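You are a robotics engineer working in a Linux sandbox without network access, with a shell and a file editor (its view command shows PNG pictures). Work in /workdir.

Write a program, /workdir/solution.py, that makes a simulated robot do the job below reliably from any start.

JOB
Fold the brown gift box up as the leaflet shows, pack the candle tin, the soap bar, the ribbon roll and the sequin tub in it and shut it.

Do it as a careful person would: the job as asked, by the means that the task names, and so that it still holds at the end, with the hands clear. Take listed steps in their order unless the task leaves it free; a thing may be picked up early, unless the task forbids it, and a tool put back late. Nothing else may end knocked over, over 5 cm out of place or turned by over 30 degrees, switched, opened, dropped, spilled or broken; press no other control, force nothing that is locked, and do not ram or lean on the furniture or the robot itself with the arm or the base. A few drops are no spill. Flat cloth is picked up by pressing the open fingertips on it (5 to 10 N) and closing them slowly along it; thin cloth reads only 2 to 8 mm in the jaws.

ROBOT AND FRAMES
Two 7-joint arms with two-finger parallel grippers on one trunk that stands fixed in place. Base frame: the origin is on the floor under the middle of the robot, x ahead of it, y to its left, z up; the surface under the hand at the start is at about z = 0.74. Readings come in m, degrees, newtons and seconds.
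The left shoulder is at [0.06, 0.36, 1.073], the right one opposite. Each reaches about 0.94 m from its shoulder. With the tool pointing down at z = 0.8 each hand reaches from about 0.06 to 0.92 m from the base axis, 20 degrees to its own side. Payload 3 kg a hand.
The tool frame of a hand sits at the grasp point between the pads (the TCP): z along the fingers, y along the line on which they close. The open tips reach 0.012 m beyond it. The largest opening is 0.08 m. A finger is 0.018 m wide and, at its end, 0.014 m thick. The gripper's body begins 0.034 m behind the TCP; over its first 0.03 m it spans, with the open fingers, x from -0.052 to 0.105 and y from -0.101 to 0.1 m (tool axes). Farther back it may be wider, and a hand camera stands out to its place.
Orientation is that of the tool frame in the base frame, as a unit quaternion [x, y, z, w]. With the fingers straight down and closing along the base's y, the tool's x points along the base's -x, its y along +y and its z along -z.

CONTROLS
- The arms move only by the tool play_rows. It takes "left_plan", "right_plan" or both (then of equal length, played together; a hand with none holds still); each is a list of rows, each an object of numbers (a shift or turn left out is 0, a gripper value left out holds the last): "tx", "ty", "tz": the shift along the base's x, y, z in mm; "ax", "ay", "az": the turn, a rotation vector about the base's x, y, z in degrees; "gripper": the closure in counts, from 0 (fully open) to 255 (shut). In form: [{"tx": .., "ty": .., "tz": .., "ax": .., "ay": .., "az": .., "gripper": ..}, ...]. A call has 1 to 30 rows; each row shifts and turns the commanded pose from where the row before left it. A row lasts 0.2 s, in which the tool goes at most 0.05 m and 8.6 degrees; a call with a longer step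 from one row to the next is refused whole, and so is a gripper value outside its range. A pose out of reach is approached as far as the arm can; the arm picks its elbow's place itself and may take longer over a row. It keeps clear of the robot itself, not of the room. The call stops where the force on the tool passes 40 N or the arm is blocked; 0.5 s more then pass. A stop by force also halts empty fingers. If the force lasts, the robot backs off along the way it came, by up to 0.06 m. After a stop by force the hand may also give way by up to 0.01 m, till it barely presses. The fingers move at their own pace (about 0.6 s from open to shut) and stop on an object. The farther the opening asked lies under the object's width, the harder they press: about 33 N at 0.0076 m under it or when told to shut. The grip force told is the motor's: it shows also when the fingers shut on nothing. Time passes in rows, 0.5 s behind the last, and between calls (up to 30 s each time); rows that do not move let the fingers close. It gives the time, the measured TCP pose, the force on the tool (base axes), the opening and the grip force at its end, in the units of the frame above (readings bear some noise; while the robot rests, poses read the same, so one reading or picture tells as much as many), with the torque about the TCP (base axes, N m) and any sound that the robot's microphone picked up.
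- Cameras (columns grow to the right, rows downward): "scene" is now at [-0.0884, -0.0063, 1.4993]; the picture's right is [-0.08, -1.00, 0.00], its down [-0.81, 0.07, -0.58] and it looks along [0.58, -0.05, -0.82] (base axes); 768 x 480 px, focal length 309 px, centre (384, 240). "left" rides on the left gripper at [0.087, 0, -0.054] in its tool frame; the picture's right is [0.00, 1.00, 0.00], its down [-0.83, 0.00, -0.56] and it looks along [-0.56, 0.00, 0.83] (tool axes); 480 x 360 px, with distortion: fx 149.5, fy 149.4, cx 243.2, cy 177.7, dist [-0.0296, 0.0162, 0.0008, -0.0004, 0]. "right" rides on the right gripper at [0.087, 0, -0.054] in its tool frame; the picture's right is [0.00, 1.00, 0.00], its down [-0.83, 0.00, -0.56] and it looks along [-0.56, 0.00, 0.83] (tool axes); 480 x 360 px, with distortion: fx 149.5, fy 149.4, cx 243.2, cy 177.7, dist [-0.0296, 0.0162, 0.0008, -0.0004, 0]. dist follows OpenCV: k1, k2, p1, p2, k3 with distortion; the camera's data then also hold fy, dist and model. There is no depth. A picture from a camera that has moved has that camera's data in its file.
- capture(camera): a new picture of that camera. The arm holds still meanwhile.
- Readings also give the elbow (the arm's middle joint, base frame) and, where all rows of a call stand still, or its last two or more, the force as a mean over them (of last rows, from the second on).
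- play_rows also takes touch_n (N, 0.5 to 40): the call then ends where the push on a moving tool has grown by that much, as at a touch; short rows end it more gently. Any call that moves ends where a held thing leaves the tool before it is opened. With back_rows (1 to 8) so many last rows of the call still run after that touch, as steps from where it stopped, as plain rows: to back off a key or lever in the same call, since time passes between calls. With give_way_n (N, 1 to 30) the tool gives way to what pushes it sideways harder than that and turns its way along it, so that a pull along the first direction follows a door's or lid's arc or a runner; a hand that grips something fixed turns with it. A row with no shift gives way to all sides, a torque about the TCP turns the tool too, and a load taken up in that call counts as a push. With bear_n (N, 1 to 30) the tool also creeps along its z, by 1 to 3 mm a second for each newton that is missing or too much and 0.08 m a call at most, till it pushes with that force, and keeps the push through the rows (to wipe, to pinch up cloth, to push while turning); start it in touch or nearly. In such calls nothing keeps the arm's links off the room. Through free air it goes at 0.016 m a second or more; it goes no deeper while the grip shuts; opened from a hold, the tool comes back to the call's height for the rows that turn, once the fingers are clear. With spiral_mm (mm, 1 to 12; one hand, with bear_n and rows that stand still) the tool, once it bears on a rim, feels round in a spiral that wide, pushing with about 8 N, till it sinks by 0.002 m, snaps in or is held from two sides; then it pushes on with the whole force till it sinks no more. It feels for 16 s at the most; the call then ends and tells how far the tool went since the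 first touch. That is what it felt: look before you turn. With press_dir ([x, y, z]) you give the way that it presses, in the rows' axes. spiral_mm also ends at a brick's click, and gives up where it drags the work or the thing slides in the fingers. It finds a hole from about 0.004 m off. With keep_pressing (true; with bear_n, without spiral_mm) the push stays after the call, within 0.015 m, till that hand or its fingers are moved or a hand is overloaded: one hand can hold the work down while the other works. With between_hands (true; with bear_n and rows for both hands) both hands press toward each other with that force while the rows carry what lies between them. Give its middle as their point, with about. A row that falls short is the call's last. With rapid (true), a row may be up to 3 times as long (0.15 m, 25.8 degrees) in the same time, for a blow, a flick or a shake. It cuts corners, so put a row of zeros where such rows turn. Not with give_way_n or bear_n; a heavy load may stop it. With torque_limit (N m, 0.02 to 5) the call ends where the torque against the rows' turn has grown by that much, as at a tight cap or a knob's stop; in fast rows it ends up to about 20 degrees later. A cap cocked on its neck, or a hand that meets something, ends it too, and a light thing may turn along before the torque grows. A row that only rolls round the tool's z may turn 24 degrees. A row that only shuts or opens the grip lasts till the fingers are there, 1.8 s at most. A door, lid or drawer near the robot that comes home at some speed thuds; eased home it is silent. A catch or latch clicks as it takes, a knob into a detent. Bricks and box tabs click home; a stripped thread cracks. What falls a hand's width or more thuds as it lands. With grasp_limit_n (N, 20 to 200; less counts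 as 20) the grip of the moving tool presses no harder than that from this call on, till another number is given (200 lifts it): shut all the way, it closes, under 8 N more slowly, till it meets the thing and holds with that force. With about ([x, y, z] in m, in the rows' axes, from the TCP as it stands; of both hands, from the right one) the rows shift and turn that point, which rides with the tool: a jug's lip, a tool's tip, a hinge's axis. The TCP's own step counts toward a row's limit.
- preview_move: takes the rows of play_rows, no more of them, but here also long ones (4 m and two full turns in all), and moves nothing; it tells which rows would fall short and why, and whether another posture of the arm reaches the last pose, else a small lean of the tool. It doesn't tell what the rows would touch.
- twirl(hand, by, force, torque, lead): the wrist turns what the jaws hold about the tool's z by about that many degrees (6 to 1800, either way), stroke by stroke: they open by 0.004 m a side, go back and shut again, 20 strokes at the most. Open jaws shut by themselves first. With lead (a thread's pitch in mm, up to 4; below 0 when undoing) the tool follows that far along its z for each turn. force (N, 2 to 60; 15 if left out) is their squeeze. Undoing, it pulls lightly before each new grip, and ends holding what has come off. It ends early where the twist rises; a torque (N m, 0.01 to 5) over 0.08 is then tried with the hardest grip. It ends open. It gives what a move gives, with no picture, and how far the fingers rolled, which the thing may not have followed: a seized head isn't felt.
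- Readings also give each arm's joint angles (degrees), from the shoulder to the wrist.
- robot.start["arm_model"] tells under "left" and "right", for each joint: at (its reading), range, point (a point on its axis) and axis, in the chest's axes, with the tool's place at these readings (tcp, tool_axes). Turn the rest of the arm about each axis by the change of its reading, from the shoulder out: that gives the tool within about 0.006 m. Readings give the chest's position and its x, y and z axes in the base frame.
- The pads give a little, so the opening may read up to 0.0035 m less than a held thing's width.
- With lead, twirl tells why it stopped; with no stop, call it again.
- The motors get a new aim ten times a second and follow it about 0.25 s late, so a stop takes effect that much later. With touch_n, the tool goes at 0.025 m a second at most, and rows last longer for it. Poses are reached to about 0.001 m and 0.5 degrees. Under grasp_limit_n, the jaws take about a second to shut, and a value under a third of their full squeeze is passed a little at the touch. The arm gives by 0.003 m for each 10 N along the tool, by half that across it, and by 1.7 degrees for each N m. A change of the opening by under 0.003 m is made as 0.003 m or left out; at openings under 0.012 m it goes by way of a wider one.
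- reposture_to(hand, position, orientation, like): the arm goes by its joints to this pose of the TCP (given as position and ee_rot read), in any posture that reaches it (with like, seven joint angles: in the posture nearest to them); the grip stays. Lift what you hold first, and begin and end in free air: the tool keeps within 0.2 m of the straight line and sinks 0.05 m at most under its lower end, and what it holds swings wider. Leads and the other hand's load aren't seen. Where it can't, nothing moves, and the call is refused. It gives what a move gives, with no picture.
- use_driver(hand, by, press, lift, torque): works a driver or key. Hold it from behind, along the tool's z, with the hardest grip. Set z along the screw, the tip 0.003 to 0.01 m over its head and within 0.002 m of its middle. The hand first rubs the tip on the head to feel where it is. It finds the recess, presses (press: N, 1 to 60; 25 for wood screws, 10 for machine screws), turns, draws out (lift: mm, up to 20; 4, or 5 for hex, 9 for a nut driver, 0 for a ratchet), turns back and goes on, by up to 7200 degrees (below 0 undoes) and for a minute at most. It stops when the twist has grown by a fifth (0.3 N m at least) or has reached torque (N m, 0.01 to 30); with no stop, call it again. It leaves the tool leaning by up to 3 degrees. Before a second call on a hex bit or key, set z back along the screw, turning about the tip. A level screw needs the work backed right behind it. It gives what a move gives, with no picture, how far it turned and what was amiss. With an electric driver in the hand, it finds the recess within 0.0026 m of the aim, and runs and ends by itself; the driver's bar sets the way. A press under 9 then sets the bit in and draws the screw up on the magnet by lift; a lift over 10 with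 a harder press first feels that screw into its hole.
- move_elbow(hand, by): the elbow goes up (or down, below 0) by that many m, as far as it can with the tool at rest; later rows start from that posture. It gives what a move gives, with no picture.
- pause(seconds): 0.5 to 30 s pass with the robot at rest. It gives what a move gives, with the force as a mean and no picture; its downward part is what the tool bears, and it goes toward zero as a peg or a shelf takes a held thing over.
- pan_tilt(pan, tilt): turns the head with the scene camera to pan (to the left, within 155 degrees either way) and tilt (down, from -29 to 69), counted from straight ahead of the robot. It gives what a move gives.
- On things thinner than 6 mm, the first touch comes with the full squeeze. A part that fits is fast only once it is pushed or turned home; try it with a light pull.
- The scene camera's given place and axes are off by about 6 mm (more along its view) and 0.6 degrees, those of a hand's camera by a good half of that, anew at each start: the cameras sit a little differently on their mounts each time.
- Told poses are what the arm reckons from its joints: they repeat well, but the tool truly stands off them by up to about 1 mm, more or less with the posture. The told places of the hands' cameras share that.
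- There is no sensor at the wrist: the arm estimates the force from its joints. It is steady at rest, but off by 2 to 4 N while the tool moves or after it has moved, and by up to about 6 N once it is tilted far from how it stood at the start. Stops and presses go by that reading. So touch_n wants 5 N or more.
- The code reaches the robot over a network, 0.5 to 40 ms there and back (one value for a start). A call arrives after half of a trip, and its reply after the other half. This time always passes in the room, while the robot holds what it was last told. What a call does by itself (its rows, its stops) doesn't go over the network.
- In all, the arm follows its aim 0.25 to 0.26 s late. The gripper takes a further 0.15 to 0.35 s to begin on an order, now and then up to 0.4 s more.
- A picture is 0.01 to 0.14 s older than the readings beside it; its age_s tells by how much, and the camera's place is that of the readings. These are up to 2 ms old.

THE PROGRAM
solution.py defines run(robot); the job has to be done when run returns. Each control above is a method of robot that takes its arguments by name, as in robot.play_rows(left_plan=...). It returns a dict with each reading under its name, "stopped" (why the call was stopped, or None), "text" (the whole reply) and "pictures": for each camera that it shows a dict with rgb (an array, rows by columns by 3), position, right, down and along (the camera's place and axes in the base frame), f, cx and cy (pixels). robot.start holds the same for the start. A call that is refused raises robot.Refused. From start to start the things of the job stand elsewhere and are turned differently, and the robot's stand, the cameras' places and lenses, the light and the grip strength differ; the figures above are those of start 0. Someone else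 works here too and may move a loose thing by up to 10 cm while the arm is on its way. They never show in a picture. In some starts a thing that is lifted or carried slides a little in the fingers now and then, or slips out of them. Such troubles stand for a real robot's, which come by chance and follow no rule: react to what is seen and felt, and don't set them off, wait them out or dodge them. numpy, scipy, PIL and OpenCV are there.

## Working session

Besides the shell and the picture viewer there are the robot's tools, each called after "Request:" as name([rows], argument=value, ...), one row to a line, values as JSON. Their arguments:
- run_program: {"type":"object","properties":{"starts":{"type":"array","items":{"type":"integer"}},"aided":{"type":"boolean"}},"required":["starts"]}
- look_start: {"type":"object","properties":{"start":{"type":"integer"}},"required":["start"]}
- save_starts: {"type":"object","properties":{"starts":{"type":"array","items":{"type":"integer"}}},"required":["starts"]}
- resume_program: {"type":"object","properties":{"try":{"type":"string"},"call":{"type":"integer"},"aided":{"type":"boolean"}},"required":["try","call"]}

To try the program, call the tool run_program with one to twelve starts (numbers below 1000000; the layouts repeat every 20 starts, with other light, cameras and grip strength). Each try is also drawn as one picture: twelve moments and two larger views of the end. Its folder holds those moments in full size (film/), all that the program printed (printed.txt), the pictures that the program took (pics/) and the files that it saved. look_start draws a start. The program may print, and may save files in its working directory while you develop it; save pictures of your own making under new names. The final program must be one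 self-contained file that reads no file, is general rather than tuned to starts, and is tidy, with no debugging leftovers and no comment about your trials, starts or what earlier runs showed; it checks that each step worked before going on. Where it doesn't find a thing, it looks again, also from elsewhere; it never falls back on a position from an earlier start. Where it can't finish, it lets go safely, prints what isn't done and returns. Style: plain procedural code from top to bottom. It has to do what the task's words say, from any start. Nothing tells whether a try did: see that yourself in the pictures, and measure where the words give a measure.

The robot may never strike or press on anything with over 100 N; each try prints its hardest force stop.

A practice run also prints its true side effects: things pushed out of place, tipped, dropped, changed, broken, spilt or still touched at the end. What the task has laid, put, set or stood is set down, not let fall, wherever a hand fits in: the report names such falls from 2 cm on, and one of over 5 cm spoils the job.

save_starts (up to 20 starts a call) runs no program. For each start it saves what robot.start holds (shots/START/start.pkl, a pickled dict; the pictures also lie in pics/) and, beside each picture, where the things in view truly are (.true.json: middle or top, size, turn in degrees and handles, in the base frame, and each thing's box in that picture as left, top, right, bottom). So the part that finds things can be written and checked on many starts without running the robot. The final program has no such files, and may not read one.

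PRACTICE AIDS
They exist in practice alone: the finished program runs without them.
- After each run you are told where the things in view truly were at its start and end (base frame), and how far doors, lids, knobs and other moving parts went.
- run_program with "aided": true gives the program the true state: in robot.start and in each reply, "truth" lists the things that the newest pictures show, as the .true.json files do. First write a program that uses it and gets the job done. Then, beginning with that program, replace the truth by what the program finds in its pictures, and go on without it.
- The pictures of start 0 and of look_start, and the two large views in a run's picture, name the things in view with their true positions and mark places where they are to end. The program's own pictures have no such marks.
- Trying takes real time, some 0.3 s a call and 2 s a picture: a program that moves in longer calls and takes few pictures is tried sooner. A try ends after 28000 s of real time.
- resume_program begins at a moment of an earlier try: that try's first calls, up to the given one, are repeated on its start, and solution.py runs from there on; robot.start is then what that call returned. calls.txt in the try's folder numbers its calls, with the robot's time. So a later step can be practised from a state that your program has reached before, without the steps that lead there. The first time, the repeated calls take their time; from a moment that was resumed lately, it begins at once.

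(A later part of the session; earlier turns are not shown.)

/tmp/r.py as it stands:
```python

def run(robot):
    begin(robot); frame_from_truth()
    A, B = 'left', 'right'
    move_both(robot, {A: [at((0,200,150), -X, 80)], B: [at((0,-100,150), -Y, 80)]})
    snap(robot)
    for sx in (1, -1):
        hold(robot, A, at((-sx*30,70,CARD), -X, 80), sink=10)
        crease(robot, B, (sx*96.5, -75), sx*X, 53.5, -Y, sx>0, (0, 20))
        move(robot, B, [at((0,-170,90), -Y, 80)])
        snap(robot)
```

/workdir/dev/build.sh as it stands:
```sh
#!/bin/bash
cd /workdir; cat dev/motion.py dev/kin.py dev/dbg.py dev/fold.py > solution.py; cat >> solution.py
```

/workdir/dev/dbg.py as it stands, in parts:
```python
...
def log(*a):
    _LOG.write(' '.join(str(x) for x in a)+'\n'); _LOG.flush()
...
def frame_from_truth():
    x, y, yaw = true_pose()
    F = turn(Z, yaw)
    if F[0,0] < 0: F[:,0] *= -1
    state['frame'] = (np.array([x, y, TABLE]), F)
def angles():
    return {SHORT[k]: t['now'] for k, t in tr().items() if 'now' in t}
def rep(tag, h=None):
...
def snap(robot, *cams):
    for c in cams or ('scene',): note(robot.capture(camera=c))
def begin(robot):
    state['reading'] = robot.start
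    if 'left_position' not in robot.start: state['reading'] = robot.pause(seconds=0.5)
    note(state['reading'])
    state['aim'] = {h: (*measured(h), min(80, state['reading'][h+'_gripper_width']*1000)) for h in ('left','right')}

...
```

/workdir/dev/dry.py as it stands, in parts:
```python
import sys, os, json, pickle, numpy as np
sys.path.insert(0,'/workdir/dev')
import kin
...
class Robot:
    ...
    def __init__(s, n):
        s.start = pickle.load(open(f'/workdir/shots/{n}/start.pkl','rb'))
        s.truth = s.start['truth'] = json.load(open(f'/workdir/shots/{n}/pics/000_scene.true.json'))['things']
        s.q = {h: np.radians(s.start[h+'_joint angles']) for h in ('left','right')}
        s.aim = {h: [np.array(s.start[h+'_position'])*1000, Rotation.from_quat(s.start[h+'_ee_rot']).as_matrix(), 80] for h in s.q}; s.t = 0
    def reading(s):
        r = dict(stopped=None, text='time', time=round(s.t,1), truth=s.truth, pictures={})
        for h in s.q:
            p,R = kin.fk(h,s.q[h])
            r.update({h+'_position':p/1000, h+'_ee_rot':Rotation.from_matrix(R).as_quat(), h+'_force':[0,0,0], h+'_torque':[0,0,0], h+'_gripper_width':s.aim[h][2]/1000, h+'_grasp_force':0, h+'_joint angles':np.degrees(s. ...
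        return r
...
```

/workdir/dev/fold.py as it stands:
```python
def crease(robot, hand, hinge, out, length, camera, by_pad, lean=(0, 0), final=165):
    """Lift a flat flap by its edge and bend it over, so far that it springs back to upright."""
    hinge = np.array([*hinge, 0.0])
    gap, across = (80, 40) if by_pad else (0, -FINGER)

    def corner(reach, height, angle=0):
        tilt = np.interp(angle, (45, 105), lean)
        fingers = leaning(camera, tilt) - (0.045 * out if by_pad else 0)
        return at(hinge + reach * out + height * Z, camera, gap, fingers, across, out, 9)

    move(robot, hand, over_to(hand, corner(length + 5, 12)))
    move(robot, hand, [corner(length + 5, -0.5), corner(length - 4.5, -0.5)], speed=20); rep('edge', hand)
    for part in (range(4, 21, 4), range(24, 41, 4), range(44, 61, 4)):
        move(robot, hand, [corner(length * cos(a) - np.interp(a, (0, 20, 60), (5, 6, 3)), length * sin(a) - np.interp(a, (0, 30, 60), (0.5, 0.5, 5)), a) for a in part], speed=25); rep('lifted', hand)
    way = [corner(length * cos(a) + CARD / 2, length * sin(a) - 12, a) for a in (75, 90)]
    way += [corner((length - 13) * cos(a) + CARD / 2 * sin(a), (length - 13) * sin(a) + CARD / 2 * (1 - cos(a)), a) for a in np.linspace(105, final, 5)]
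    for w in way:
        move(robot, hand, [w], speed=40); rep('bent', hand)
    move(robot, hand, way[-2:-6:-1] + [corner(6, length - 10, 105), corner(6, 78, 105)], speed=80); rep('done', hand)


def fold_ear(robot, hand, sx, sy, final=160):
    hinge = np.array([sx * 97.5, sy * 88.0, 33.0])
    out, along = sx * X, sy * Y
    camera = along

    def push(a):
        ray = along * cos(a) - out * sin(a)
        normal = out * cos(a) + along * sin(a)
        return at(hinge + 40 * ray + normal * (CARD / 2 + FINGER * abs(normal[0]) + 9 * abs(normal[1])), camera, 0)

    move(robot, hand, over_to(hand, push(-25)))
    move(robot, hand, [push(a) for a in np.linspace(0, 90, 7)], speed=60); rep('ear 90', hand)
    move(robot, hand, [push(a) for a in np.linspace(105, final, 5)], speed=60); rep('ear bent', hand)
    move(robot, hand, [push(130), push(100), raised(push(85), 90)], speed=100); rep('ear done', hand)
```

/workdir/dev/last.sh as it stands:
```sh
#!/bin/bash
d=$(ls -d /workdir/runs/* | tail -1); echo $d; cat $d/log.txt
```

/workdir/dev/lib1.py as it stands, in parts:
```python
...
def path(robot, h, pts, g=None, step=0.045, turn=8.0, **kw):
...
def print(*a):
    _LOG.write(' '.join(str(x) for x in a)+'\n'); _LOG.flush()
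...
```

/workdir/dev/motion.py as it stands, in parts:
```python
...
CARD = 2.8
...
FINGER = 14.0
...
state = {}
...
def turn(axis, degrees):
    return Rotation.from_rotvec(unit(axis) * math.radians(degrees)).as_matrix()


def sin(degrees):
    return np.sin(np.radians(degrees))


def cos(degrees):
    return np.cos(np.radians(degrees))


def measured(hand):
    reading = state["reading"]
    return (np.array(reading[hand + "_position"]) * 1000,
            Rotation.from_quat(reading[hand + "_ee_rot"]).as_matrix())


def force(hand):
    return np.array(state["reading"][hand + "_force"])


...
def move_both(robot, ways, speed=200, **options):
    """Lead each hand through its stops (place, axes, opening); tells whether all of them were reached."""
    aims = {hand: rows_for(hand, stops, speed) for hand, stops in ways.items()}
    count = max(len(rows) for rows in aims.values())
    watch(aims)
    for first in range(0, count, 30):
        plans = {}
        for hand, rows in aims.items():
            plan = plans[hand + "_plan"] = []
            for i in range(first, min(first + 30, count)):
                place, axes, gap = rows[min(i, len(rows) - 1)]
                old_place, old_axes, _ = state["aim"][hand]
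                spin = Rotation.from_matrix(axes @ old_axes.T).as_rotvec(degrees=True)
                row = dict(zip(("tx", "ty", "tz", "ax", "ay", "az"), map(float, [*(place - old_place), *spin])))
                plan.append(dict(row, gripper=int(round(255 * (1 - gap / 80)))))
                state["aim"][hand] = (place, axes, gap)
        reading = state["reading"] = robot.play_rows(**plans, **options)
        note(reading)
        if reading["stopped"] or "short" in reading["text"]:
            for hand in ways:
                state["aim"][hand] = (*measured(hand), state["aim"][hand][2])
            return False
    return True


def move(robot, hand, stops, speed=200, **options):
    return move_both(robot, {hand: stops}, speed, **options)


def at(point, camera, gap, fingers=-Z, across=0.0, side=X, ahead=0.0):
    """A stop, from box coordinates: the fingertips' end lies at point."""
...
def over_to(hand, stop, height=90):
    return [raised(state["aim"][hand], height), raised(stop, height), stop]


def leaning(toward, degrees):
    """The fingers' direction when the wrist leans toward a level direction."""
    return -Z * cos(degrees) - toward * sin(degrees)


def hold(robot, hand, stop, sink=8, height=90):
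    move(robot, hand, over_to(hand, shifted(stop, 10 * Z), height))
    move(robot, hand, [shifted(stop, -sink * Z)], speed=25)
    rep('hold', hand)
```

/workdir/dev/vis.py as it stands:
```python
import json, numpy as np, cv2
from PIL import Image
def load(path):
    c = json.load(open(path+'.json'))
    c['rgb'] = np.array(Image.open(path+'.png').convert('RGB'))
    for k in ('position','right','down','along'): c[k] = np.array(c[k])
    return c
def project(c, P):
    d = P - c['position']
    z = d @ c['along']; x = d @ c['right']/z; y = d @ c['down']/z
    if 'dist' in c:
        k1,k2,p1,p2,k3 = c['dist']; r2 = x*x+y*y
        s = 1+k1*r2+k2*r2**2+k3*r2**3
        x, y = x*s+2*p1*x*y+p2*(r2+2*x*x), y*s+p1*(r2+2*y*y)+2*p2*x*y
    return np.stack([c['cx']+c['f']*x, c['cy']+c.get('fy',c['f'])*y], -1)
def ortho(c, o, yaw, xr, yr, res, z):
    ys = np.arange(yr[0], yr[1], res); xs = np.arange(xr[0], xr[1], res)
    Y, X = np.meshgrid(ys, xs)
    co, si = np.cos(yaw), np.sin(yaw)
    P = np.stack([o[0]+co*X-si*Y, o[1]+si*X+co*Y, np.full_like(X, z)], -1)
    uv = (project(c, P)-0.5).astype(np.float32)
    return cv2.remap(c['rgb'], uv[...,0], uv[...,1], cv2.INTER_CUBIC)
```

```bash
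cd /workdir; python3 - <<'E'
s=open('dev/motion.py').read()
s=s.replace('''        if reading["stopped"] or "short" in reading["text"]:
            for hand in ways:
                state["aim"][hand] = (*measured(hand), state["aim"][hand][2])
            return False
''','''        halted = reading["stopped"] or "short" in reading["text"]
        if halted or "bear_n" in options:
            for hand in ways:
                state["aim"][hand] = (*measured(hand), state["aim"][hand][2])
        if halted:
            return False
''')
open('dev/motion.py','w').write(s)
s=open('dev/fold.py').read()
a=s.index("    move(robot, hand, [corner(length + 5, -0.5)"); b=s.index("    way = [corner(length * cos(a) + CARD / 2, ")
s=s[:a]+'''    inward = list(state["frame"][1] @ -out)
    for top in (24, 56):
        move(robot, hand, [corner(length + 5, -0.5), corner(length - 2.5, -0.5)], speed=30); rep('edge', hand)
        arc = [corner(length * cos(a) - 2.5, length * sin(a) - 0.5, a) for a in (0, 0, *range(0, top + 1, 4))]
        move(robot, hand, arc, bear_n=8, press_dir=inward); rep('lifted', hand); rep('  holder', 'left')
        if top < 50:
            move(robot, hand, [corner(length + 5, length * sin(top) - 0.5)], speed=60); rep('rest', hand)
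'''+s[b:]
open('dev/fold.py','w').write(s)
E
sed -i 's/sink=10/sink=13/' /tmp/r.py; dev/build.sh < /tmp/r.py; python3 dev/dry.py 8 | head -3
```

```text
== start 8
hold  CLR 39 8.18 8.19
edge  CLR 11 6.4 5.7
```

Request:
run_program(starts=[8], aided=true)

```text
start 8: the program ran to its end; ended at 57 s after 38 calls; force stops 0; side effects: fair box is still touched; fair box back is still touched; picture: runs/016_start8/film.png
truly, at the start (base frame, m): brown gift box middle [0.542, -0.087, 0.741], turned -1.0 degrees; candle tin middle [0.615, -0.406, 0.753], turned -20.0 degrees; brown gift box inside top [0.542, -0.085, 0.743], turned -1.0 degrees; soap bar middle [0.544, -0.508, 0.752], turned -123.0 degrees; ribbon roll middle [0.587, 0.372, 0.75], turned 12.0 degrees; sequin tub middle [0.688, 0.34, 0.752], turned -95.0 degrees; brown gift box lid flap middle [0.548, 0.253, 0.741], turned to 0.0 degrees (shut 90.0, open 0.0); brown gift box lid middle [0.546, 0.144, 0.741], turned to 0.0 degrees (shut 90.0, open 0.0); brown gift box inner wall middle [0.54, -0.264, 0.741], turned to -0.0 degrees (shut 90.0, open 0.0); brown gift box left lid wing middle [0.433, 0.15, 0.741], turned to 0.0 degrees (shut 90.0, open 0.0); brown gift box wall top middle [0.54, -0.235, 0.741], turned to -0.0 degrees (shut 90.0, open 0.0); brown gift box front wall middle [0.541, -0.205, 0.741], turned to -0.0 degrees (shut 90.0, open 0.0); brown gift box right lid wing middle [0.659, 0.146, 0.741], turned to 0.0 degrees (shut 90.0, open 0.0); brown gift box back wall middle [0.544, 0.031, 0.741], turned to -0.0 degrees (shut 90.0, open 0.0); brown gift box left front ear middle [0.418, -0.202, 0.741], turned to -0.0 degrees (shut 90.0, open 0.0); brown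 gift box right front ear middle [0.664, -0.206, 0.741], turned to -0.0 degrees (shut 90.0, open 0.0)
truly, at the end (base frame, m): brown gift box middle [0.544, -0.09, 0.741], turned -2.0 degrees; candle tin middle [0.615, -0.406, 0.753], turned -20.0 degrees; brown gift box inside top [0.544, -0.088, 0.743], turned -2.0 degrees; soap bar middle [0.544, -0.508, 0.752], turned -123.0 degrees; ribbon roll middle [0.587, 0.372, 0.75], turned 12.0 degrees; sequin tub middle [0.688, 0.34, 0.752], turned -95.0 degrees; brown gift box back wall middle [0.548, 0.028, 0.741], turned to -0.0 degrees (shut 90.0, open 0.0); brown gift box inner wall middle [0.539, -0.268, 0.742], turned to -0.0 degrees (shut 90.0, open 0.0); brown gift box wall top middle [0.54, -0.238, 0.742], turned to -0.0 degrees (shut 90.0, open 0.0); brown gift box right back ear middle [0.671, 0.024, 0.742], turned to 0.0 degrees (shut 90.0, open 0.0); brown gift box front wall middle [0.541, -0.208, 0.742], turned to -0.0 degrees (shut 90.0, open 0.0); brown gift box right side middle [0.667, -0.094, 0.742], turned to 0.0 degrees (shut 90.0, open 0.0); brown gift box left back ear middle [0.425, 0.031, 0.742], turned to 0.0 degrees (shut 90.0, open 0.0); brown gift box lid middle [0.551, 0.141, 0.741], turned to 0.0 degrees (shut 90.0, open 0.0); brown gift box right front ear middle [0.664, -0.211, 0.742], turned to 0.0 degrees (shut 90.0, open 0.0); brown gift box left front ear middle [0.418, -0.204, 0.742], turned to 0.0 degrees (shut 90.0, open 0.0)
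truly, parts that move: brown gift box lid flap turns from 90 (shut) to 0 (open) degrees: 0 at the start, 0 to 0 on the way, 0 at the end; brown gift box lid turns from 90 (shut) to 0 (open) degrees: 0 at the start, 0 to 0 on the way, 0 at the end; brown gift box inner wall turns from 90 (shut) to 0 (open) degrees: -0 at the start, -0 to -0 on the way, -0 at the end; brown gift box left lid wing turns from 90 (shut) to 0 (open) degrees: 0 at the start, 0 to 0 on the way, 0 at the end; brown gift box wall top turns from 90 (shut) to 0 (open) degrees: -0 at the start, -0 to -0 on the way, -0 at the end; brown gift box front wall turns from 90 (shut) to 0 (open) degrees: -0 at the start, -0 to -0 on the way, -0 at the end; brown gift box right lid wing turns from 90 (shut) to 0 (open) degrees: 0 at the start, 0 to 0 on the way, 0 at the end; brown gift box back wall turns from 90 (shut) to 0 (open) degrees: -0 at the start, -0 to -0 on the way, -0 at the end
```

```bash
cd /workdir; dev/last.sh
```

```text
/workdir/runs/016_start8
hold t=6.5 l [-29.5  69.   14.4] F[-10.    7.4  26.2] w=80.0  | box [ 0.6 -0.6  1. ] -1 0 CLR 39 8.18 8.19
edge t=9.9 r [110.4 -66.1  14.5] F[8.9 0.8 1.5] w=80.0  | box [ 0.7 -1.6  1. ] -1 0 CLR 12 6.4 5.7
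lifted t=12.3 r [102.4 -65.5  35. ] F[-0.5  0.3  0.3] w=80.0  | box [ 0.7 -1.6  1. ] -1 0 CLR 11 6.4 5.7
  holder t=12.3 l [-29.2  68.3  14.4] F[-9.6  5.3 27.3] w=80.0  | box [ 0.7 -1.6  1. ] -1 0
rest t=13.2 r [116.  -66.1  34.7] F[-1.5 -0.4  0.4] w=80.0  | box [ 0.7 -1.6  1. ] -1 0 CLR 12 6.4 5.7
edge t=14.9 r [109.7 -66.3  14.6] F[ 3.2 -2.1  3.6] w=80.0  | box [ 0.7 -1.6  1. ] -1 0 CLR 12 6.4 5.7
lifted t=18.9 r [ 62.7 -67.2  58.7] F[-0.9 -1.1  0.7] w=80.0  | box [-0.3 -2.6  1. ] -2 0 CLR 11 6.4 5.7
  holder t=18.9 l [-29.3  67.6  14.3] F[-7.5  4.9 28.1] w=80.0  | box [-0.3 -2.6  1. ] -2 0
bent t=19.8 r [ 72.7 -67.7  54.3] F[ 1.6 -1.2  0.4] w=80.0  | box [-0.3 -2.6  1. ] -2 0 CLR 24 8.18 8.10
bent t=21.5 r [ 59.6 -69.3  56.1] F[0.4 0.7 1.2] w=80.0  | box [-0.3 -2.6  1. ] -2 0 CLR 29 8.18 8.10
bent t=22.6 r [ 48.9 -70.2  55.9] F[1.3 0.2 1. ] w=80.0  | box [ 0.7 -2.6  1. ] -2 0 CLR 33 8.18 8.10
bent t=23.5 r [ 38.9 -70.6  52.2] F[ 0.8 -0.3 -0.4] w=80.0  | box [ 0.7 -2.6  1. ] -2 0 CLR 35 8.18 8.10
bent t=24.5 r [ 30.  -70.1  45.9] F[ 0.6 -0.7 -0.9] w=80.0  | box [ 0.7 -2.6  1. ] -2 0 CLR 34 8.18 8.9
bent t=25.4 r [ 22.9 -70.5  37.9] F[0.2 0.7 0.4] w=80.0  | box [ 0.7 -2.6  1. ] -2 0 CLR 32 8.18 8.19
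bent t=26.3 r [ 19.1 -70.7  27.8] F[ 1.1 -0.6  0.1] w=80.0  | box [ 0.7 -2.6  1. ] -2 0 CLR 28 8.18 8.19
done t=28.4 r [ 63.2 -70.9  92.8] F[-1.   0.6 -2.1] w=80.0  | box [ 0.7 -2.6  1. ] -2 0 CLR 32 8.18 8.19
hold t=33.4 l [30.9 68.8 14.2] F[-7.8  5.6 24.3] w=80.0  | box [ 1.7 -3.6  1. ] -2 0
edge t=37.2 r [-164.2  -65.6   10.3] F[-10.5  -0.5   5.7] w=0.0  | box [ 1.7 -3.6  1. ] -2 0
lifted t=39.5 r [-150.5  -65.8   31.5] F[-0.7  0.2  0.4] w=0.0  | box [ 1.7 -3.6  1. ] -2 0
  holder t=39.5 l [31.2 68.6 14.2] F[-7.3  5.5 24.6] w=80.0  | box [ 1.7 -3.6  1. ] -2 0
rest t=40.6 r [-169.4  -66.1   33.1] F[-1.3  1.   0.4] w=0.0  | box [ 1.7 -3.6  1. ] -2 0
edge t=42.3 r [-164.7  -66.4   11.4] F[-6.6 -1.2  1.1] w=0.0  | box [ 1.7 -3.6  1. ] -2 0
lifted t=46.2 r [-114.8  -66.8   57. ] F[ 0.7 -0.9 -0.5] w=0.0  | box [ 1.7 -3.6  1. ] -2 0
  holder t=46.2 l [31.4 68.4 14.6] F[-6.5  4.8 24.3] w=80.0  | box [ 1.7 -3.6  1. ] -2 0
bent t=47.2 r [-126.2  -67.4   52.9] F[1.3 0.3 2. ] w=0.0  | box [ 1.7 -3.6  1. ] -2 0
bent t=48.1 r [-111.9  -68.5   54.7] F[-1.3  0.6  0. ] w=0.0  | box [ 1.7 -3.6  1. ] -2 0
bent t=49.0 r [-101.   -70.3   54.9] F[ 0.4 -0.4 -1.5] w=0.0  | box [ 1.7 -3.6  1. ] -2 0
bent t=50.0 r [-91.6 -70.2  51.1] F[ 0.7 -0.7 -0.8] w=0.0  | box [ 1.7 -3.6  1. ] -2 0
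bent t=50.9 r [-82.5 -70.   45.2] F[ 1.7  1.6 -0.6] w=0.0  | box [ 1.7 -3.6  1. ] -2 0
bent t=51.8 r [-76.3 -70.4  36.6] F[ 1.1  1.  -0.2] w=0.0  | box [ 1.7 -3.6  1. ] -2 0 CLR 39 8.18 8.3
bent t=52.8 r [-71.7 -70.4  27.3] F[ 1.8 -0.4  0.2] w=0.0  | box [ 1.7 -3.6  1. ] -2 0 CLR 38 8.18 8.3
done t=55.1 r [-116.7  -70.4   92.1] F[ 0.5  0.9 -0.9] w=0.0  | box [ 1.7 -3.6  1. ] -2 0 CLR 39 8.18 8.3
```

```bash
cd /workdir; cat > /tmp/r.py <<'E'

def run(robot):
    begin(robot); frame_from_truth()
    A, B = 'left', 'right'
    move_both(robot, {A: [at((0,200,150), -X, 80)], B: [at((0,-100,150), -Y, 80)]})
    snap(robot)
    o, F = state['frame']
    for sx, key in ((1,'Rs'),(-1,'Ls')):
        hold(robot, A, at((-sx*30,70,CARD), -X, 80), sink=14)
        out = sx*X; hinge = np.array([sx*96.5,-70,0]); L = 53.5
        for name, gap, across, roll in (('pad',80,40,0.09), ('closed',0,-14,-0.03), ('open',80,-54,-0.03), ('half',20,-24,-0.03)):
            for inter in (4, 7):
                c = lambda r, h: at(hinge+r*out+h*Z, -Y, gap, -Z-roll*out, across, out)
                move(robot, B, over_to(B, c(L+5, 8), 30))
                snap(robot, B)
                f0 = force(B)
                move(robot, B, [c(L+5,-3)], speed=15); z0 = measured(B)[0][2]-c(0,0)[0][2]; fz = (force(B)-f0)[2]
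                move(robot, B, [c(L+5,z0), c(L-inter,z0)], speed=15)
                a0 = angles()[key]; zs = measured(B)[0][2]
                s = f'{key} {name} i={inter} z0={z0:.1f} fz={fz:.1f} a0={a0} zs={zs-c(0,0)[0][2]:.1f} x={out@F.T@(measured(B)[0]-c(L,0)[0]):.1f} F={F.T@(force(B)-f0)}'
                for a in (2,4,6,8):
                    move(robot, B, [c(L*cos(a)-inter, z0+L*sin(a))], speed=15)
                    f = F.T@(force(B)-f0)
                    s += f' | dz={measured(B)[0][2]-zs:.1f} e={L*sin(angles()[key]):.1f} N={f@out:.1f} V={-f[2]:.1f}'
                log(s)
                move(robot, B, [c(L+5, z0+L*sin(a))], speed=30)
        move(robot, B, over_to(B, at((0,-170,90), -Y, 80)))
E
dev/build.sh < /tmp/r.py
```

```text
(no output)
```

Request:
run_program(starts=[8], aided=true)

```text
start 8: the program ran to its end; ended at 151 s after 152 calls; force stops 0; side effects: fair box is still touched; fair box back is still touched; picture: runs/017_start8/film.png
truly, at the start (base frame, m): brown gift box middle [0.542, -0.087, 0.741], turned -1.0 degrees; candle tin middle [0.615, -0.406, 0.753], turned -20.0 degrees; brown gift box inside top [0.542, -0.085, 0.743], turned -1.0 degrees; soap bar middle [0.544, -0.508, 0.752], turned -123.0 degrees; ribbon roll middle [0.587, 0.372, 0.75], turned 12.0 degrees; sequin tub middle [0.688, 0.34, 0.752], turned -95.0 degrees; brown gift box lid flap middle [0.548, 0.253, 0.741], turned to 0.0 degrees (shut 90.0, open 0.0); brown gift box lid middle [0.546, 0.144, 0.741], turned to 0.0 degrees (shut 90.0, open 0.0); brown gift box inner wall middle [0.54, -0.264, 0.741], turned to -0.0 degrees (shut 90.0, open 0.0); brown gift box left lid wing middle [0.433, 0.15, 0.741], turned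 to 0.0 degrees (shut 90.0, open 0.0); brown gift box wall top middle [0.54, -0.235, 0.741], turned to -0.0 degrees (shut 90.0, open 0.0); brown gift box front wall middle [0.541, -0.205, 0.741], turned to -0.0 degrees (shut 90.0, open 0.0); brown gift box right lid wing middle [0.659, 0.146, 0.741], turned to 0.0 degrees (shut 90.0, open 0.0); brown gift box back wall middle [0.544, 0.031, 0.741], turned to -0.0 degrees (shut 90.0, open 0.0); brown gift box left front ear middle [0.418, -0.202, 0.741], turned to -0.0 degrees (shut 90.0, open 0.0); brown gift box right front ear middle [0.664, -0.206, 0.741], turned to -0.0 degrees (shut 90.0, open 0.0)
truly, at the end (base frame, m): brown gift box middle [0.544, -0.092, 0.741], turned -2.0 degrees; candle tin middle [0.615, -0.406, 0.753], turned -20.0 degrees; brown gift box inside top [0.544, -0.09, 0.743], turned -2.0 degrees; soap bar middle [0.544, -0.508, 0.752], turned -123.0 degrees; ribbon roll middle [0.587, 0.372, 0.75], turned 12.0 degrees; sequin tub middle [0.688, 0.34, 0.752], turned -95.0 degrees; brown gift box back wall middle [0.548, 0.026, 0.741], turned to -0.0 degrees (shut 90.0, open 0.0); brown gift box inner wall middle [0.537, -0.269, 0.742], turned to 0.0 degrees (shut 90.0, open 0.0); brown gift box wall top middle [0.538, -0.24, 0.742], turned to -0.0 degrees (shut 90.0, open 0.0); brown gift box right back ear middle [0.671, 0.021, 0.742], turned to 0.0 degrees (shut 90.0, open 0.0); brown gift box front wall middle [0.539, -0.21, 0.742], turned to -0.0 degrees (shut 90.0, open 0.0); brown gift box right side middle [0.667, -0.097, 0.742], turned to 0.4 degrees (shut 90.0, open 0.0); brown gift box left back ear middle [0.425, 0.03, 0.742], turned to 0.0 degrees (shut 90.0, open 0.0); brown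 gift box lid middle [0.553, 0.139, 0.741], turned to 0.0 degrees (shut 90.0, open 0.0); brown gift box right front ear middle [0.662, -0.214, 0.742], turned to -0.0 degrees (shut 90.0, open 0.0); brown gift box left front ear middle [0.416, -0.205, 0.742], turned to -0.0 degrees (shut 90.0, open 0.0)
truly, parts that move: brown gift box lid flap turns from 90 (shut) to 0 (open) degrees: 0 at the start, 0 to 0 on the way, 0 at the end; brown gift box lid turns from 90 (shut) to 0 (open) degrees: 0 at the start, 0 to 0 on the way, 0 at the end; brown gift box inner wall turns from 90 (shut) to 0 (open) degrees: -0 at the start, -0 to -0 on the way, 0 at the end; brown gift box left lid wing turns from 90 (shut) to 0 (open) degrees: 0 at the start, 0 to 0 on the way, 0 at the end; brown gift box wall top turns from 90 (shut) to 0 (open) degrees: -0 at the start, -0 to -0 on the way, -0 at the end; brown gift box front wall turns from 90 (shut) to 0 (open) degrees: -0 at the start, -0 to -0 on the way, -0 at the end; brown gift box right lid wing turns from 90 (shut) to 0 (open) degrees: 0 at the start, 0 to 0 on the way, 0 at the end; brown gift box back wall turns from 90 (shut) to 0 (open) degrees: -0 at the start, -0 to -0 on the way, -0 at the end
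```

```bash
cd /workdir; dev/last.sh
```

```text
/workdir/runs/017_start8
hold t=6.6 l [-29.3  68.9  14.3] F[-10.4   7.   27.5] w=80.0  | box [ 0.7 -1.6  1. ] -1 0 CLR 38 8.18 8.19
Rs pad i=4 z0=1.2 fz=9.2 a0=0.2 zs=1.8 x=-0.9 F=[ 9.3  1.  -1.9] | dz=1.6 e=1.7 N=8.7 V=2.0 | dz=4.0 e=4.0 N=8.4 V=2.3 | dz=4.8 e=4.7 N=8.2 V=2.8 | dz=6.7 e=0.3 N=-0.2 V=2.2
Rs pad i=7 z0=1.2 fz=9.9 a0=0.6 zs=1.8 x=-2.6 F=[14.5 -0.8  0.2] | dz=1.3 e=2.0 N=12.4 V=-0.3 | dz=3.8 e=4.4 N=11.7 V=0.1 | dz=5.1 e=5.8 N=12.7 V=1.3 | dz=7.1 e=7.5 N=11.9 V=1.3
Rs closed i=4 z0=0.8 fz=7.5 a0=0.3 zs=1.0 x=-2.5 F=[6.7 0.  0. ] | dz=1.5 e=1.9 N=6.9 V=1.7 | dz=2.9 e=3.4 N=6.9 V=1.5 | dz=4.9 e=5.3 N=7.3 V=1.7 | dz=6.0 e=6.6 N=6.3 V=1.8
Rs closed i=7 z0=0.5 fz=9.4 a0=1.1 zs=1.7 x=-3.6 F=[11.7 -2.2  0.1] | dz=1.4 e=2.5 N=11.1 V=-0.4 | dz=2.7 e=3.9 N=11.0 V=0.8 | dz=4.2 e=5.4 N=10.9 V=1.0 | dz=5.7 e=6.9 N=8.9 V=1.5
Rs open i=4 z0=1.2 fz=7.3 a0=0.3 zs=1.0 x=-2.2 F=[ 5.1  0.1 -0.3] | dz=1.6 e=1.5 N=5.5 V=1.9 | dz=3.3 e=3.5 N=5.9 V=2.1 | dz=4.9 e=5.0 N=6.2 V=3.5 | dz=6.4 e=6.7 N=5.7 V=3.9
Rs open i=7 z0=1.1 fz=8.2 a0=0.5 zs=1.5 x=-3.4 F=[ 9.9 -0.4  0.3] | dz=1.7 e=2.1 N=10.2 V=0.9 | dz=3.4 e=3.9 N=9.3 V=0.5 | dz=4.9 e=5.4 N=9.1 V=0.9 | dz=6.2 e=6.9 N=6.7 V=1.4
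Rs half i=4 z0=0.7 fz=8.6 a0=0.3 zs=0.9 x=-2.1 F=[ 6.6 -0.7 -0.6] | dz=0.7 e=1.0 N=7.0 V=1.7 | dz=2.4 e=2.6 N=6.6 V=1.4 | dz=4.3 e=4.5 N=7.5 V=1.5 | dz=6.0 e=6.3 N=8.5 V=1.7
Rs half i=7 z0=0.7 fz=8.5 a0=0.4 zs=1.2 x=-2.6 F=[ 9.7  0.6 -0.8] | dz=1.3 e=1.7 N=9.3 V=1.5 | dz=3.1 e=3.7 N=9.7 V=1.7 | dz=4.1 e=4.9 N=10.3 V=2.2 | dz=6.2 e=6.7 N=9.3 V=1.9
hold t=81.6 l [31.2 69.3 14.3] F[-7.6  7.1 28.2] w=80.0  | box [-0.3 -4.6  1. ] -2 0 CLR 13 6.4 5.7
Ls pad i=4 z0=-3.6 fz=1.5 a0=0.0 zs=-3.7 x=1.1 F=[-15.7  -0.3   7.3] | dz=0.1 e=0.0 N=14.6 V=-2.3 | dz=0.1 e=0.0 N=13.9 V=0.6 | dz=0.1 e=0.0 N=15.5 V=5.5 | dz=0.5 e=0.0 N=14.2 V=10.0
Ls pad i=7 z0=-3.7 fz=1.8 a0=0.0 zs=-3.9 x=0.8 F=[-25.3   3.7   8.7] | dz=0.0 e=0.0 N=24.2 V=-3.3 | dz=0.1 e=0.0 N=23.6 V=-0.5 | dz=0.1 e=0.0 N=22.3 V=4.7 | dz=0.2 e=0.0 N=23.8 V=10.2
Ls closed i=4 z0=-4.3 fz=-0.6 a0=0.0 zs=-5.5 x=0.4 F=[-13.8   1.7   2.3] | dz=0.0 e=0.0 N=12.2 V=3.1 | dz=0.1 e=0.0 N=13.9 V=5.2 | dz=0.7 e=0.0 N=12.4 V=9.7 | dz=3.2 e=0.0 N=11.2 V=10.1
Ls closed i=7 z0=-4.7 fz=-1.0 a0=0.0 zs=-4.9 x=0.3 F=[-23.   -1.5   5.9] | dz=0.0 e=0.0 N=21.1 V=-0.8 | dz=0.1 e=0.0 N=19.4 V=5.4 | dz=0.1 e=0.0 N=19.9 V=10.3 | dz=0.2 e=0.0 N=19.1 V=13.0
Ls open i=4 z0=-4.0 fz=0.5 a0=0.0 zs=-4.5 x=0.3 F=[-14.5  -1.8   5.5] | dz=0.3 e=0.0 N=13.4 V=-0.6 | dz=0.6 e=0.0 N=12.1 V=2.0 | dz=1.1 e=0.0 N=10.8 V=7.0 | dz=2.0 e=0.0 N=10.1 V=8.7
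Ls open i=7 z0=-4.2 fz=-0.6 a0=0.0 zs=-5.4 x=-0.3 F=[-22.3   0.1   5.2] | dz=0.4 e=0.0 N=18.0 V=-0.2 | dz=0.7 e=0.0 N=18.6 V=2.7 | dz=1.1 e=0.0 N=17.2 V=7.3 | dz=1.5 e=0.0 N=14.9 V=10.7
Ls half i=4 z0=-3.5 fz=2.0 a0=0.0 zs=-4.6 x=0.6 F=[-10.7   2.4   1.8] | dz=0.1 e=0.0 N=10.0 V=4.6 | dz=0.2 e=0.0 N=9.3 V=6.2 | dz=1.6 e=0.0 N=8.7 V=7.3 | dz=3.3 e=0.0 N=9.4 V=7.9
Ls half i=7 z0=-3.6 fz=0.9 a0=0.0 zs=-4.4 x=-0.1 F=[-17.1   0.3   8.1] | dz=0.1 e=0.0 N=16.2 V=-3.5 | dz=0.2 e=0.0 N=14.0 V=3.3 | dz=0.4 e=0.0 N=14.8 V=8.3 | dz=1.4 e=0.0 N=13.3 V=10.7
```

```bash
cd /workdir; cat > dev/layouts.py <<'E'
import sys, json, pickle; sys.path.insert(0,'/workdir/dev')
import numpy as np, cv2
from vis import *
OUT = np.array([(0,-204),(91,-204),(98,-147),(137,-147),(150,-127),(150,127),(137,147),(92,150),(123,170),(137,197),(137,292),(92,312),(76,363),(0,363)],float)
OUT = np.vstack([OUT, OUT[::-1]*[-1,1]])
tiles=[]; LAY={}
for n in range(20):
    T={}
    for cam in ('left','right','scene'):
        T.update({t['name']:t for t in json.load(open(f'/workdir/shots/{n}/pics/000_{cam}.true.json'))['things']})
    c = load(f'/workdir/shots/{n}/pics/000_scene')
    im = ortho(c,(0,0),0,(0.1,1.1),(-0.65,0.65),0.002,0.74)
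    f = im.astype(float); pink = (f[...,2]>f[...,1]*1.01)&(f[...,0]>f[...,1]*1.1)&(f[...,0]>100)
    pink = cv2.morphologyEx(pink.astype(np.uint8),cv2.MORPH_OPEN,np.ones((9,9)))
    first = pink.argmax(0)*2+100.; ys=np.arange(pink.shape[1])*2-650.
    best=max(((np.sum(np.abs(first-(a+b*ys))<3),a,b) for a in range(120,620,2) for b in np.arange(-.25,.25,.005)))
    b=T['brown gift box']; L=T.get('gift box leaflet')
    bc=np.array(b['centre'])*1000
    ty=-np.degrees(np.arctan(best[2])); nrm=np.array([np.cos(np.radians(ty)),np.sin(np.radians(ty))])
    dist=lambda p:(np.array(p[:2])-[best[1],0])@nrm
    print(n,'edge x0',best[1],'yaw %.0f'%ty,'box',bc[:2].round(),b['yaw'],'from edge %.0f'%dist(bc), ('leaflet %s yaw %s from edge %.0f'%(np.round(np.array(L['centre'][:2])*1000),L['yaw'],dist(np.array(L['centre'])*1000)-96) if L else ''))
    LAY[n]=dict(edge=(best[1],ty),things=T)
    cv2.line(im,(0,int((best[1]+best[2]*-650-100)/2)),(650,int((best[1]+best[2]*650-100)/2)),(0,0,255),1)
    im=np.ascontiguousarray(im[::-1,::-1]); cv2.putText(im,str(n),(10,40),0,1.3,(255,0,0),2)
    tiles.append(cv2.resize(im,None,fx=.6,fy=.6,interpolation=cv2.INTER_AREA))
pickle.dump(LAY,open('/workdir/dev/layouts.pkl','wb'))
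Image.fromarray(np.vstack([np.hstack(tiles[i:i+5]) for i in range(0,20,5)])).save('/workdir/pics/a.png')
E
python3 dev/layouts.py
```

```text
0 edge x0 256 yaw -0 box [ 424. -176.] 0.0 from edge 168 leaflet [ 727. -123.] yaw -94.0 from edge 375
1 edge x0 344 yaw 1 box [529.  70.] 15.0 from edge 186 leaflet [834.  61.] yaw -87.0 from edge 395
2 edge x0 350 yaw -0 box [493.  62.] 149.0 from edge 143 
3 edge x0 300 yaw -0 box [ 538. -103.] 10.0 from edge 238 leaflet [805. -41.] yaw -85.0 from edge 409
4 edge x0 120 yaw -2 box [457.  24.] -7.0 from edge 336 leaflet [731. -39.] yaw -95.0 from edge 516
5 edge x0 504 yaw -1 box [616.   9.] 7.0 from edge 112 
6 edge x0 120 yaw -2 box [439. -48.] 28.0 from edge 320 leaflet [778.  34.] yaw -76.0 from edge 560
7 edge x0 526 yaw -1 box [684. -43.] -17.0 from edge 159 
8 edge x0 394 yaw -0 box [542. -87.] -1.0 from edge 148 
9 edge x0 296 yaw 0 box [554. -64.] 167.0 from edge 258 
10 edge x0 344 yaw 0 box [498. -10.] -150.0 from edge 154 
11 edge x0 364 yaw -0 box [ 521. -112.] 32.0 from edge 157 
12 edge x0 340 yaw 1 box [476. -74.] -4.0 from edge 135 
13 edge x0 396 yaw 1 box [539. -40.] -16.0 from edge 142 
14 edge x0 482 yaw 0 box [644.  40.] 28.0 from edge 162 
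15 edge x0 340 yaw -0 box [592.  23.] 28.0 from edge 252 
16 edge x0 246 yaw -0 box [430.  18.] -8.0 from edge 184 leaflet [ 793. -103.] yaw -90.0 from edge 451
17 edge x0 252 yaw -0 box [442.  16.] -3.0 from edge 190 leaflet [747.  95.] yaw -80.0 from edge 399
18 edge x0 382 yaw -0 box [538. -35.] 20.0 from edge 156 
19 edge x0 388 yaw 1 box [618. -26.] -28.0 from edge 230 
```

View /workdir/pics/a.png

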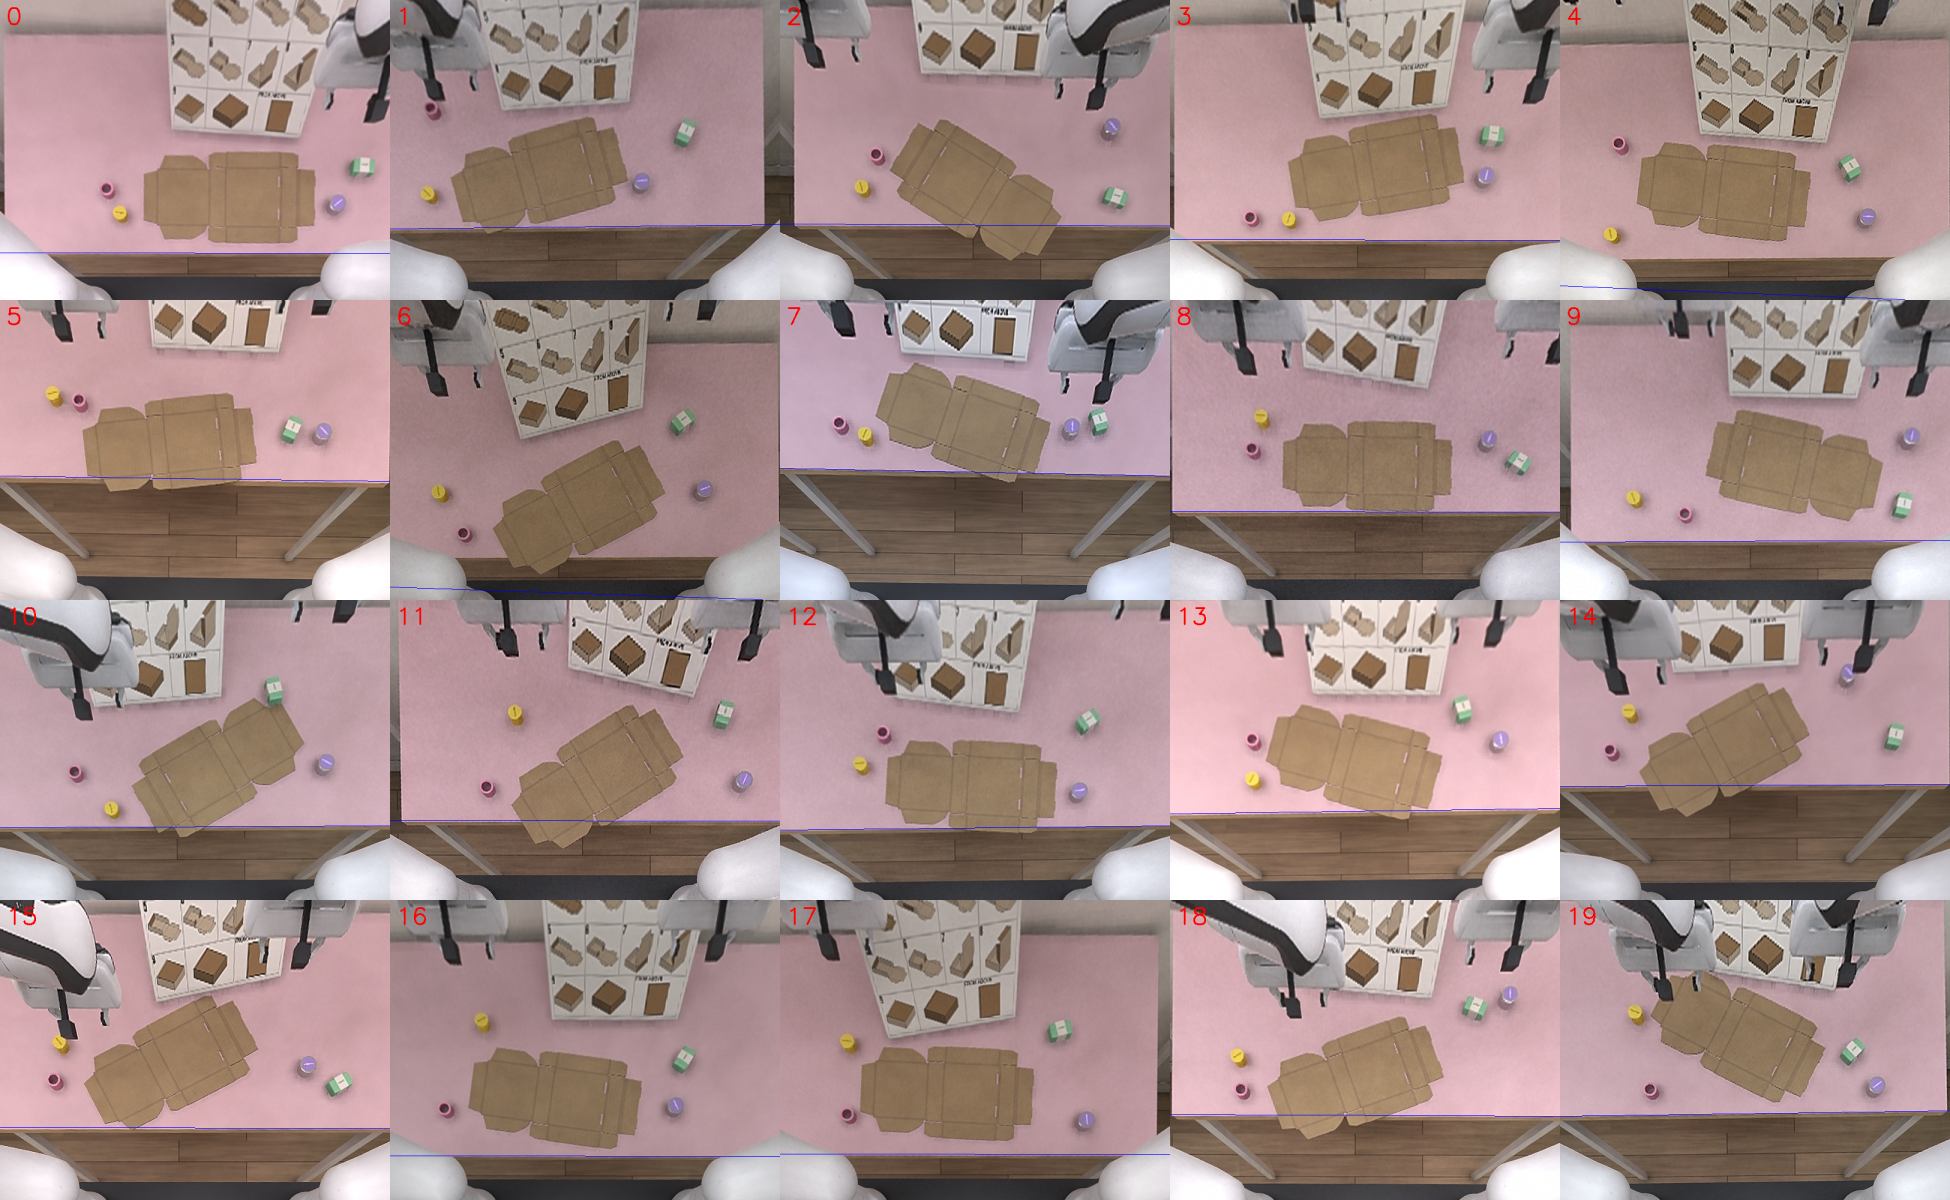

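```bash
cd /workdir; python3 - <<'E'
s=open('dev/fold.py').read()
b=s.index("def fold_ear")
s='''
def crease(robot, hand, hinge, out, length, camera, lean=0, final=165):
    """Lift a flat flap by its edge and bend it over, so far that it springs back to upright."""
    hinge = np.array([*hinge, 0.0])

    def corner(reach, height, angle=0):
        fingers = leaning(camera, np.interp(angle, (45, 105), (0, lean))) + np.interp(angle, (20, 90), (0.03, -0.15)) * out
        return at(hinge + reach * out + height * Z, camera, 0, fingers, -FINGER, out, 9)

    move(robot, hand, over_to(hand, corner(length + 6, 10)))
    for top in (20, 60):
        move(robot, hand, [corner(length + 6, -2), corner(length - 7, -2)], speed=25); rep('edge', hand)
        for part in np.array_split(range(0, top + 1, 4), top // 20):
            move(robot, hand, [corner(length * cos(a) - np.interp(a, (20, 60), (7, 2)), length * sin(a) - 2, a) for a in part]); rep('lifted', hand)
        if top < 50:
            move(robot, hand, [corner(length + 6, length * sin(top) - 2)], speed=60); rep('rest', hand)
    way = [corner(length * cos(a) + CARD / 2, length * sin(a) - 10, a) for a in (75, 90)]
    way += [corner((length - 12) * cos(a) + CARD / 2 * sin(a), (length - 12) * sin(a) + CARD / 2 * (1 - cos(a)), a) for a in np.linspace(105, final, 5)]
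    for w in way:
        move(robot, hand, [w], speed=40); rep('bent', hand)
    move(robot, hand, way[-2:-6:-1] + [corner(6, length - 10, 105), corner(6, 78, 105)], speed=80); rep('done', hand)


'''+s[b:]
open('dev/fold.py','w').write(s)
E
cat > /tmp/r.py <<'E'

def run(robot):
    begin(robot); frame_from_truth()
    A, B = 'left', 'right'
    move_both(robot, {A: [at((0,200,150), -X, 80)], B: [at((0,-170,150), -Y, 80)]})
    snap(robot)
    hold(robot, A, at((0,70,CARD), -X, 80), sink=4)
    move(robot, A, [at((0,70,CARD-4), turn(Z,12)@-X, 80)], speed=30); rep('turned', A)
    move(robot, A, [at((0,70,CARD-4), -X, 80)], speed=30); rep('back', A)
    move(robot, A, [at((-38,90,CARD-4), -X, 80)], speed=50); rep('dragged', A)
    move(robot, A, [at((-38,90,20), -X, 80)], speed=50); rep('up', A)
    for sx in (1, -1):
        snap(robot); frame_from_truth()
        hold(robot, A, at((-sx*30,70,CARD), -X, 80), sink=13)
        frame_from_truth()
        crease(robot, B, (sx*96.5, -78), sx*X, 53.5, -Y, 10)
        move(robot, B, [at((0,-170,90), -Y, 0)])
    snap(robot); frame_from_truth()
    for sx in (1, -1):
        fold_ear(robot, B, sx, -1)
    move(robot, B, [at((0,-250,150), -Y, 0)])
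    snap(robot); rep('end')
E
dev/build.sh < /tmp/r.py; python3 dev/dry.py 8
```

```text
== start 8
edge  CLR 22 6.4 5.7
lifted  CLR 21 6.4 5.7
rest  CLR 24 6.4 5.7
edge  CLR 22 6.4 5.7
lifted  CLR 21 6.4 5.7
lifted  CLR 21 6.4 5.7
lifted  CLR 26 6.4 5.7
bent  CLR 39 6.4 5.7
bent  CLR 38 8.18 8.10
bent  CLR 34 8.18 8.10
done  CLR 38 8.18 8.10
bent  CLR 38 8.18 8.3
bent  CLR 34 8.18 8.3
done  CLR 38 8.18 8.3
ear 90  CLR 23 8.18 8.19
ear bent  CLR 0 8.18 8.19
ear done  CLR 2 8.18 8.19
ear bent  CLR 9 8.18 8.3
ear done  CLR 16 8.18 8.3
```

Request:
run_program(starts=[8], aided=true)

```text
start 8: the program ran to its end; ended at 84 s after 59 calls; force stops 1, the hardest at 40 N; side effects: fair box is still touched; picture: runs/018_start8/film.png
truly, at the start (base frame, m): brown gift box middle [0.542, -0.087, 0.741], turned -1.0 degrees; candle tin middle [0.615, -0.406, 0.753], turned -20.0 degrees; brown gift box inside top [0.542, -0.085, 0.743], turned -1.0 degrees; soap bar middle [0.544, -0.508, 0.752], turned -123.0 degrees; ribbon roll middle [0.587, 0.372, 0.75], turned 12.0 degrees; sequin tub middle [0.688, 0.34, 0.752], turned -95.0 degrees; brown gift box lid flap middle [0.548, 0.253, 0.741], turned to 0.0 degrees (shut 90.0, open 0.0); brown gift box lid middle [0.546, 0.144, 0.741], turned to 0.0 degrees (shut 90.0, open 0.0); brown gift box inner wall middle [0.54, -0.264, 0.741], turned to -0.0 degrees (shut 90.0, open 0.0); brown gift box left lid wing middle [0.433, 0.15, 0.741], turned to 0.0 degrees (shut 90.0, open 0.0); brown gift box wall top middle [0.54, -0.235, 0.741], turned to -0.0 degrees (shut 90.0, open 0.0); brown gift box front wall middle [0.541, -0.205, 0.741], turned to -0.0 degrees (shut 90.0, open 0.0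); brown gift box right lid wing middle [0.659, 0.146, 0.741], turned to 0.0 degrees (shut 90.0, open 0.0); brown gift box back wall middle [0.544, 0.031, 0.741], turned to -0.0 degrees (shut 90.0, open 0.0); brown gift box left front ear middle [0.418, -0.202, 0.741], turned to -0.0 degrees (shut 90.0, open 0.0); brown gift box right front ear middle [0.664, -0.206, 0.741], turned to -0.0 degrees (shut 90.0, open 0.0)
truly, at the end (base frame, m): brown gift box middle [0.485, -0.021, 0.741], turned -6.0 degrees; candle tin middle [0.615, -0.406, 0.753], turned -20.0 degrees; brown gift box inside top [0.485, -0.019, 0.743], turned -6.0 degrees; soap bar middle [0.544, -0.508, 0.752], turned -123.0 degrees; ribbon roll middle [0.587, 0.372, 0.75], turned 12.0 degrees; sequin tub middle [0.688, 0.34, 0.752], turned -95.0 degrees; brown gift box right side middle [0.588, -0.031, 0.767], turned to 74.7 degrees (shut 90.0, open 0.0); brown gift box right back ear middle [0.604, 0.085, 0.766], turned to -7.6 degrees (shut 90.0, open 0.0); brown gift box back wall middle [0.497, 0.097, 0.741], turned to -0.0 degrees (shut 90.0, open 0.0); brown gift box right front ear middle [0.569, -0.147, 0.769], turned to 13.3 degrees (shut 90.0, open 0.0); brown gift box front wall middle [0.473, -0.138, 0.742], turned to 0.1 degrees (shut 90.0, open 0.0); brown gift box wall top middle [0.47, -0.168, 0.742], turned to 0.3 degrees (shut 90.0, open 0.0); brown gift box left side middle [0.363, -0.008, 0.742], turned to 1.4 degrees (shut 90.0, open 0.0); brown gift box inner wall middle [0.467, -0.197, 0.742], turned to 1.2 degrees (shut 90.0, open 0.0); brown gift box left back ear middle [0.375, 0.109, 0.743], turned to 0.9 degrees (shut 90.0, open 0.0); brown gift box lid middle [0.509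, 0.21, 0.741], turned to -0.0 degrees (shut 90.0, open 0.0)
truly, parts that move: brown gift box lid flap turns from 90 (shut) to 0 (open) degrees: 0 at the start, 0 to 0 on the way, 0 at the end; brown gift box lid turns from 90 (shut) to 0 (open) degrees: 0 at the start, 0 to 0 on the way, -0 at the end; brown gift box inner wall turns from 90 (shut) to 0 (open) degrees: -0 at the start, -0 to 1.3 on the way, 1.2 at the end; brown gift box left lid wing turns from 90 (shut) to 0 (open) degrees: 0 at the start, 0 to 0 on the way, 0 at the end; brown gift box wall top turns from 90 (shut) to 0 (open) degrees: -0 at the start, -0 to 0.3 on the way, 0.3 at the end; brown gift box front wall turns from 90 (shut) to 0 (open) degrees: -0 at the start, -0 to 0.1 on the way, 0.1 at the end; brown gift box right lid wing turns from 90 (shut) to 0 (open) degrees: 0 at the start, 0 to 0 on the way, 0 at the end; brown gift box back wall turns from 90 (shut) to 0 (open) degrees: -0 at the start, -0 to -0 on the way, -0 at the end
```

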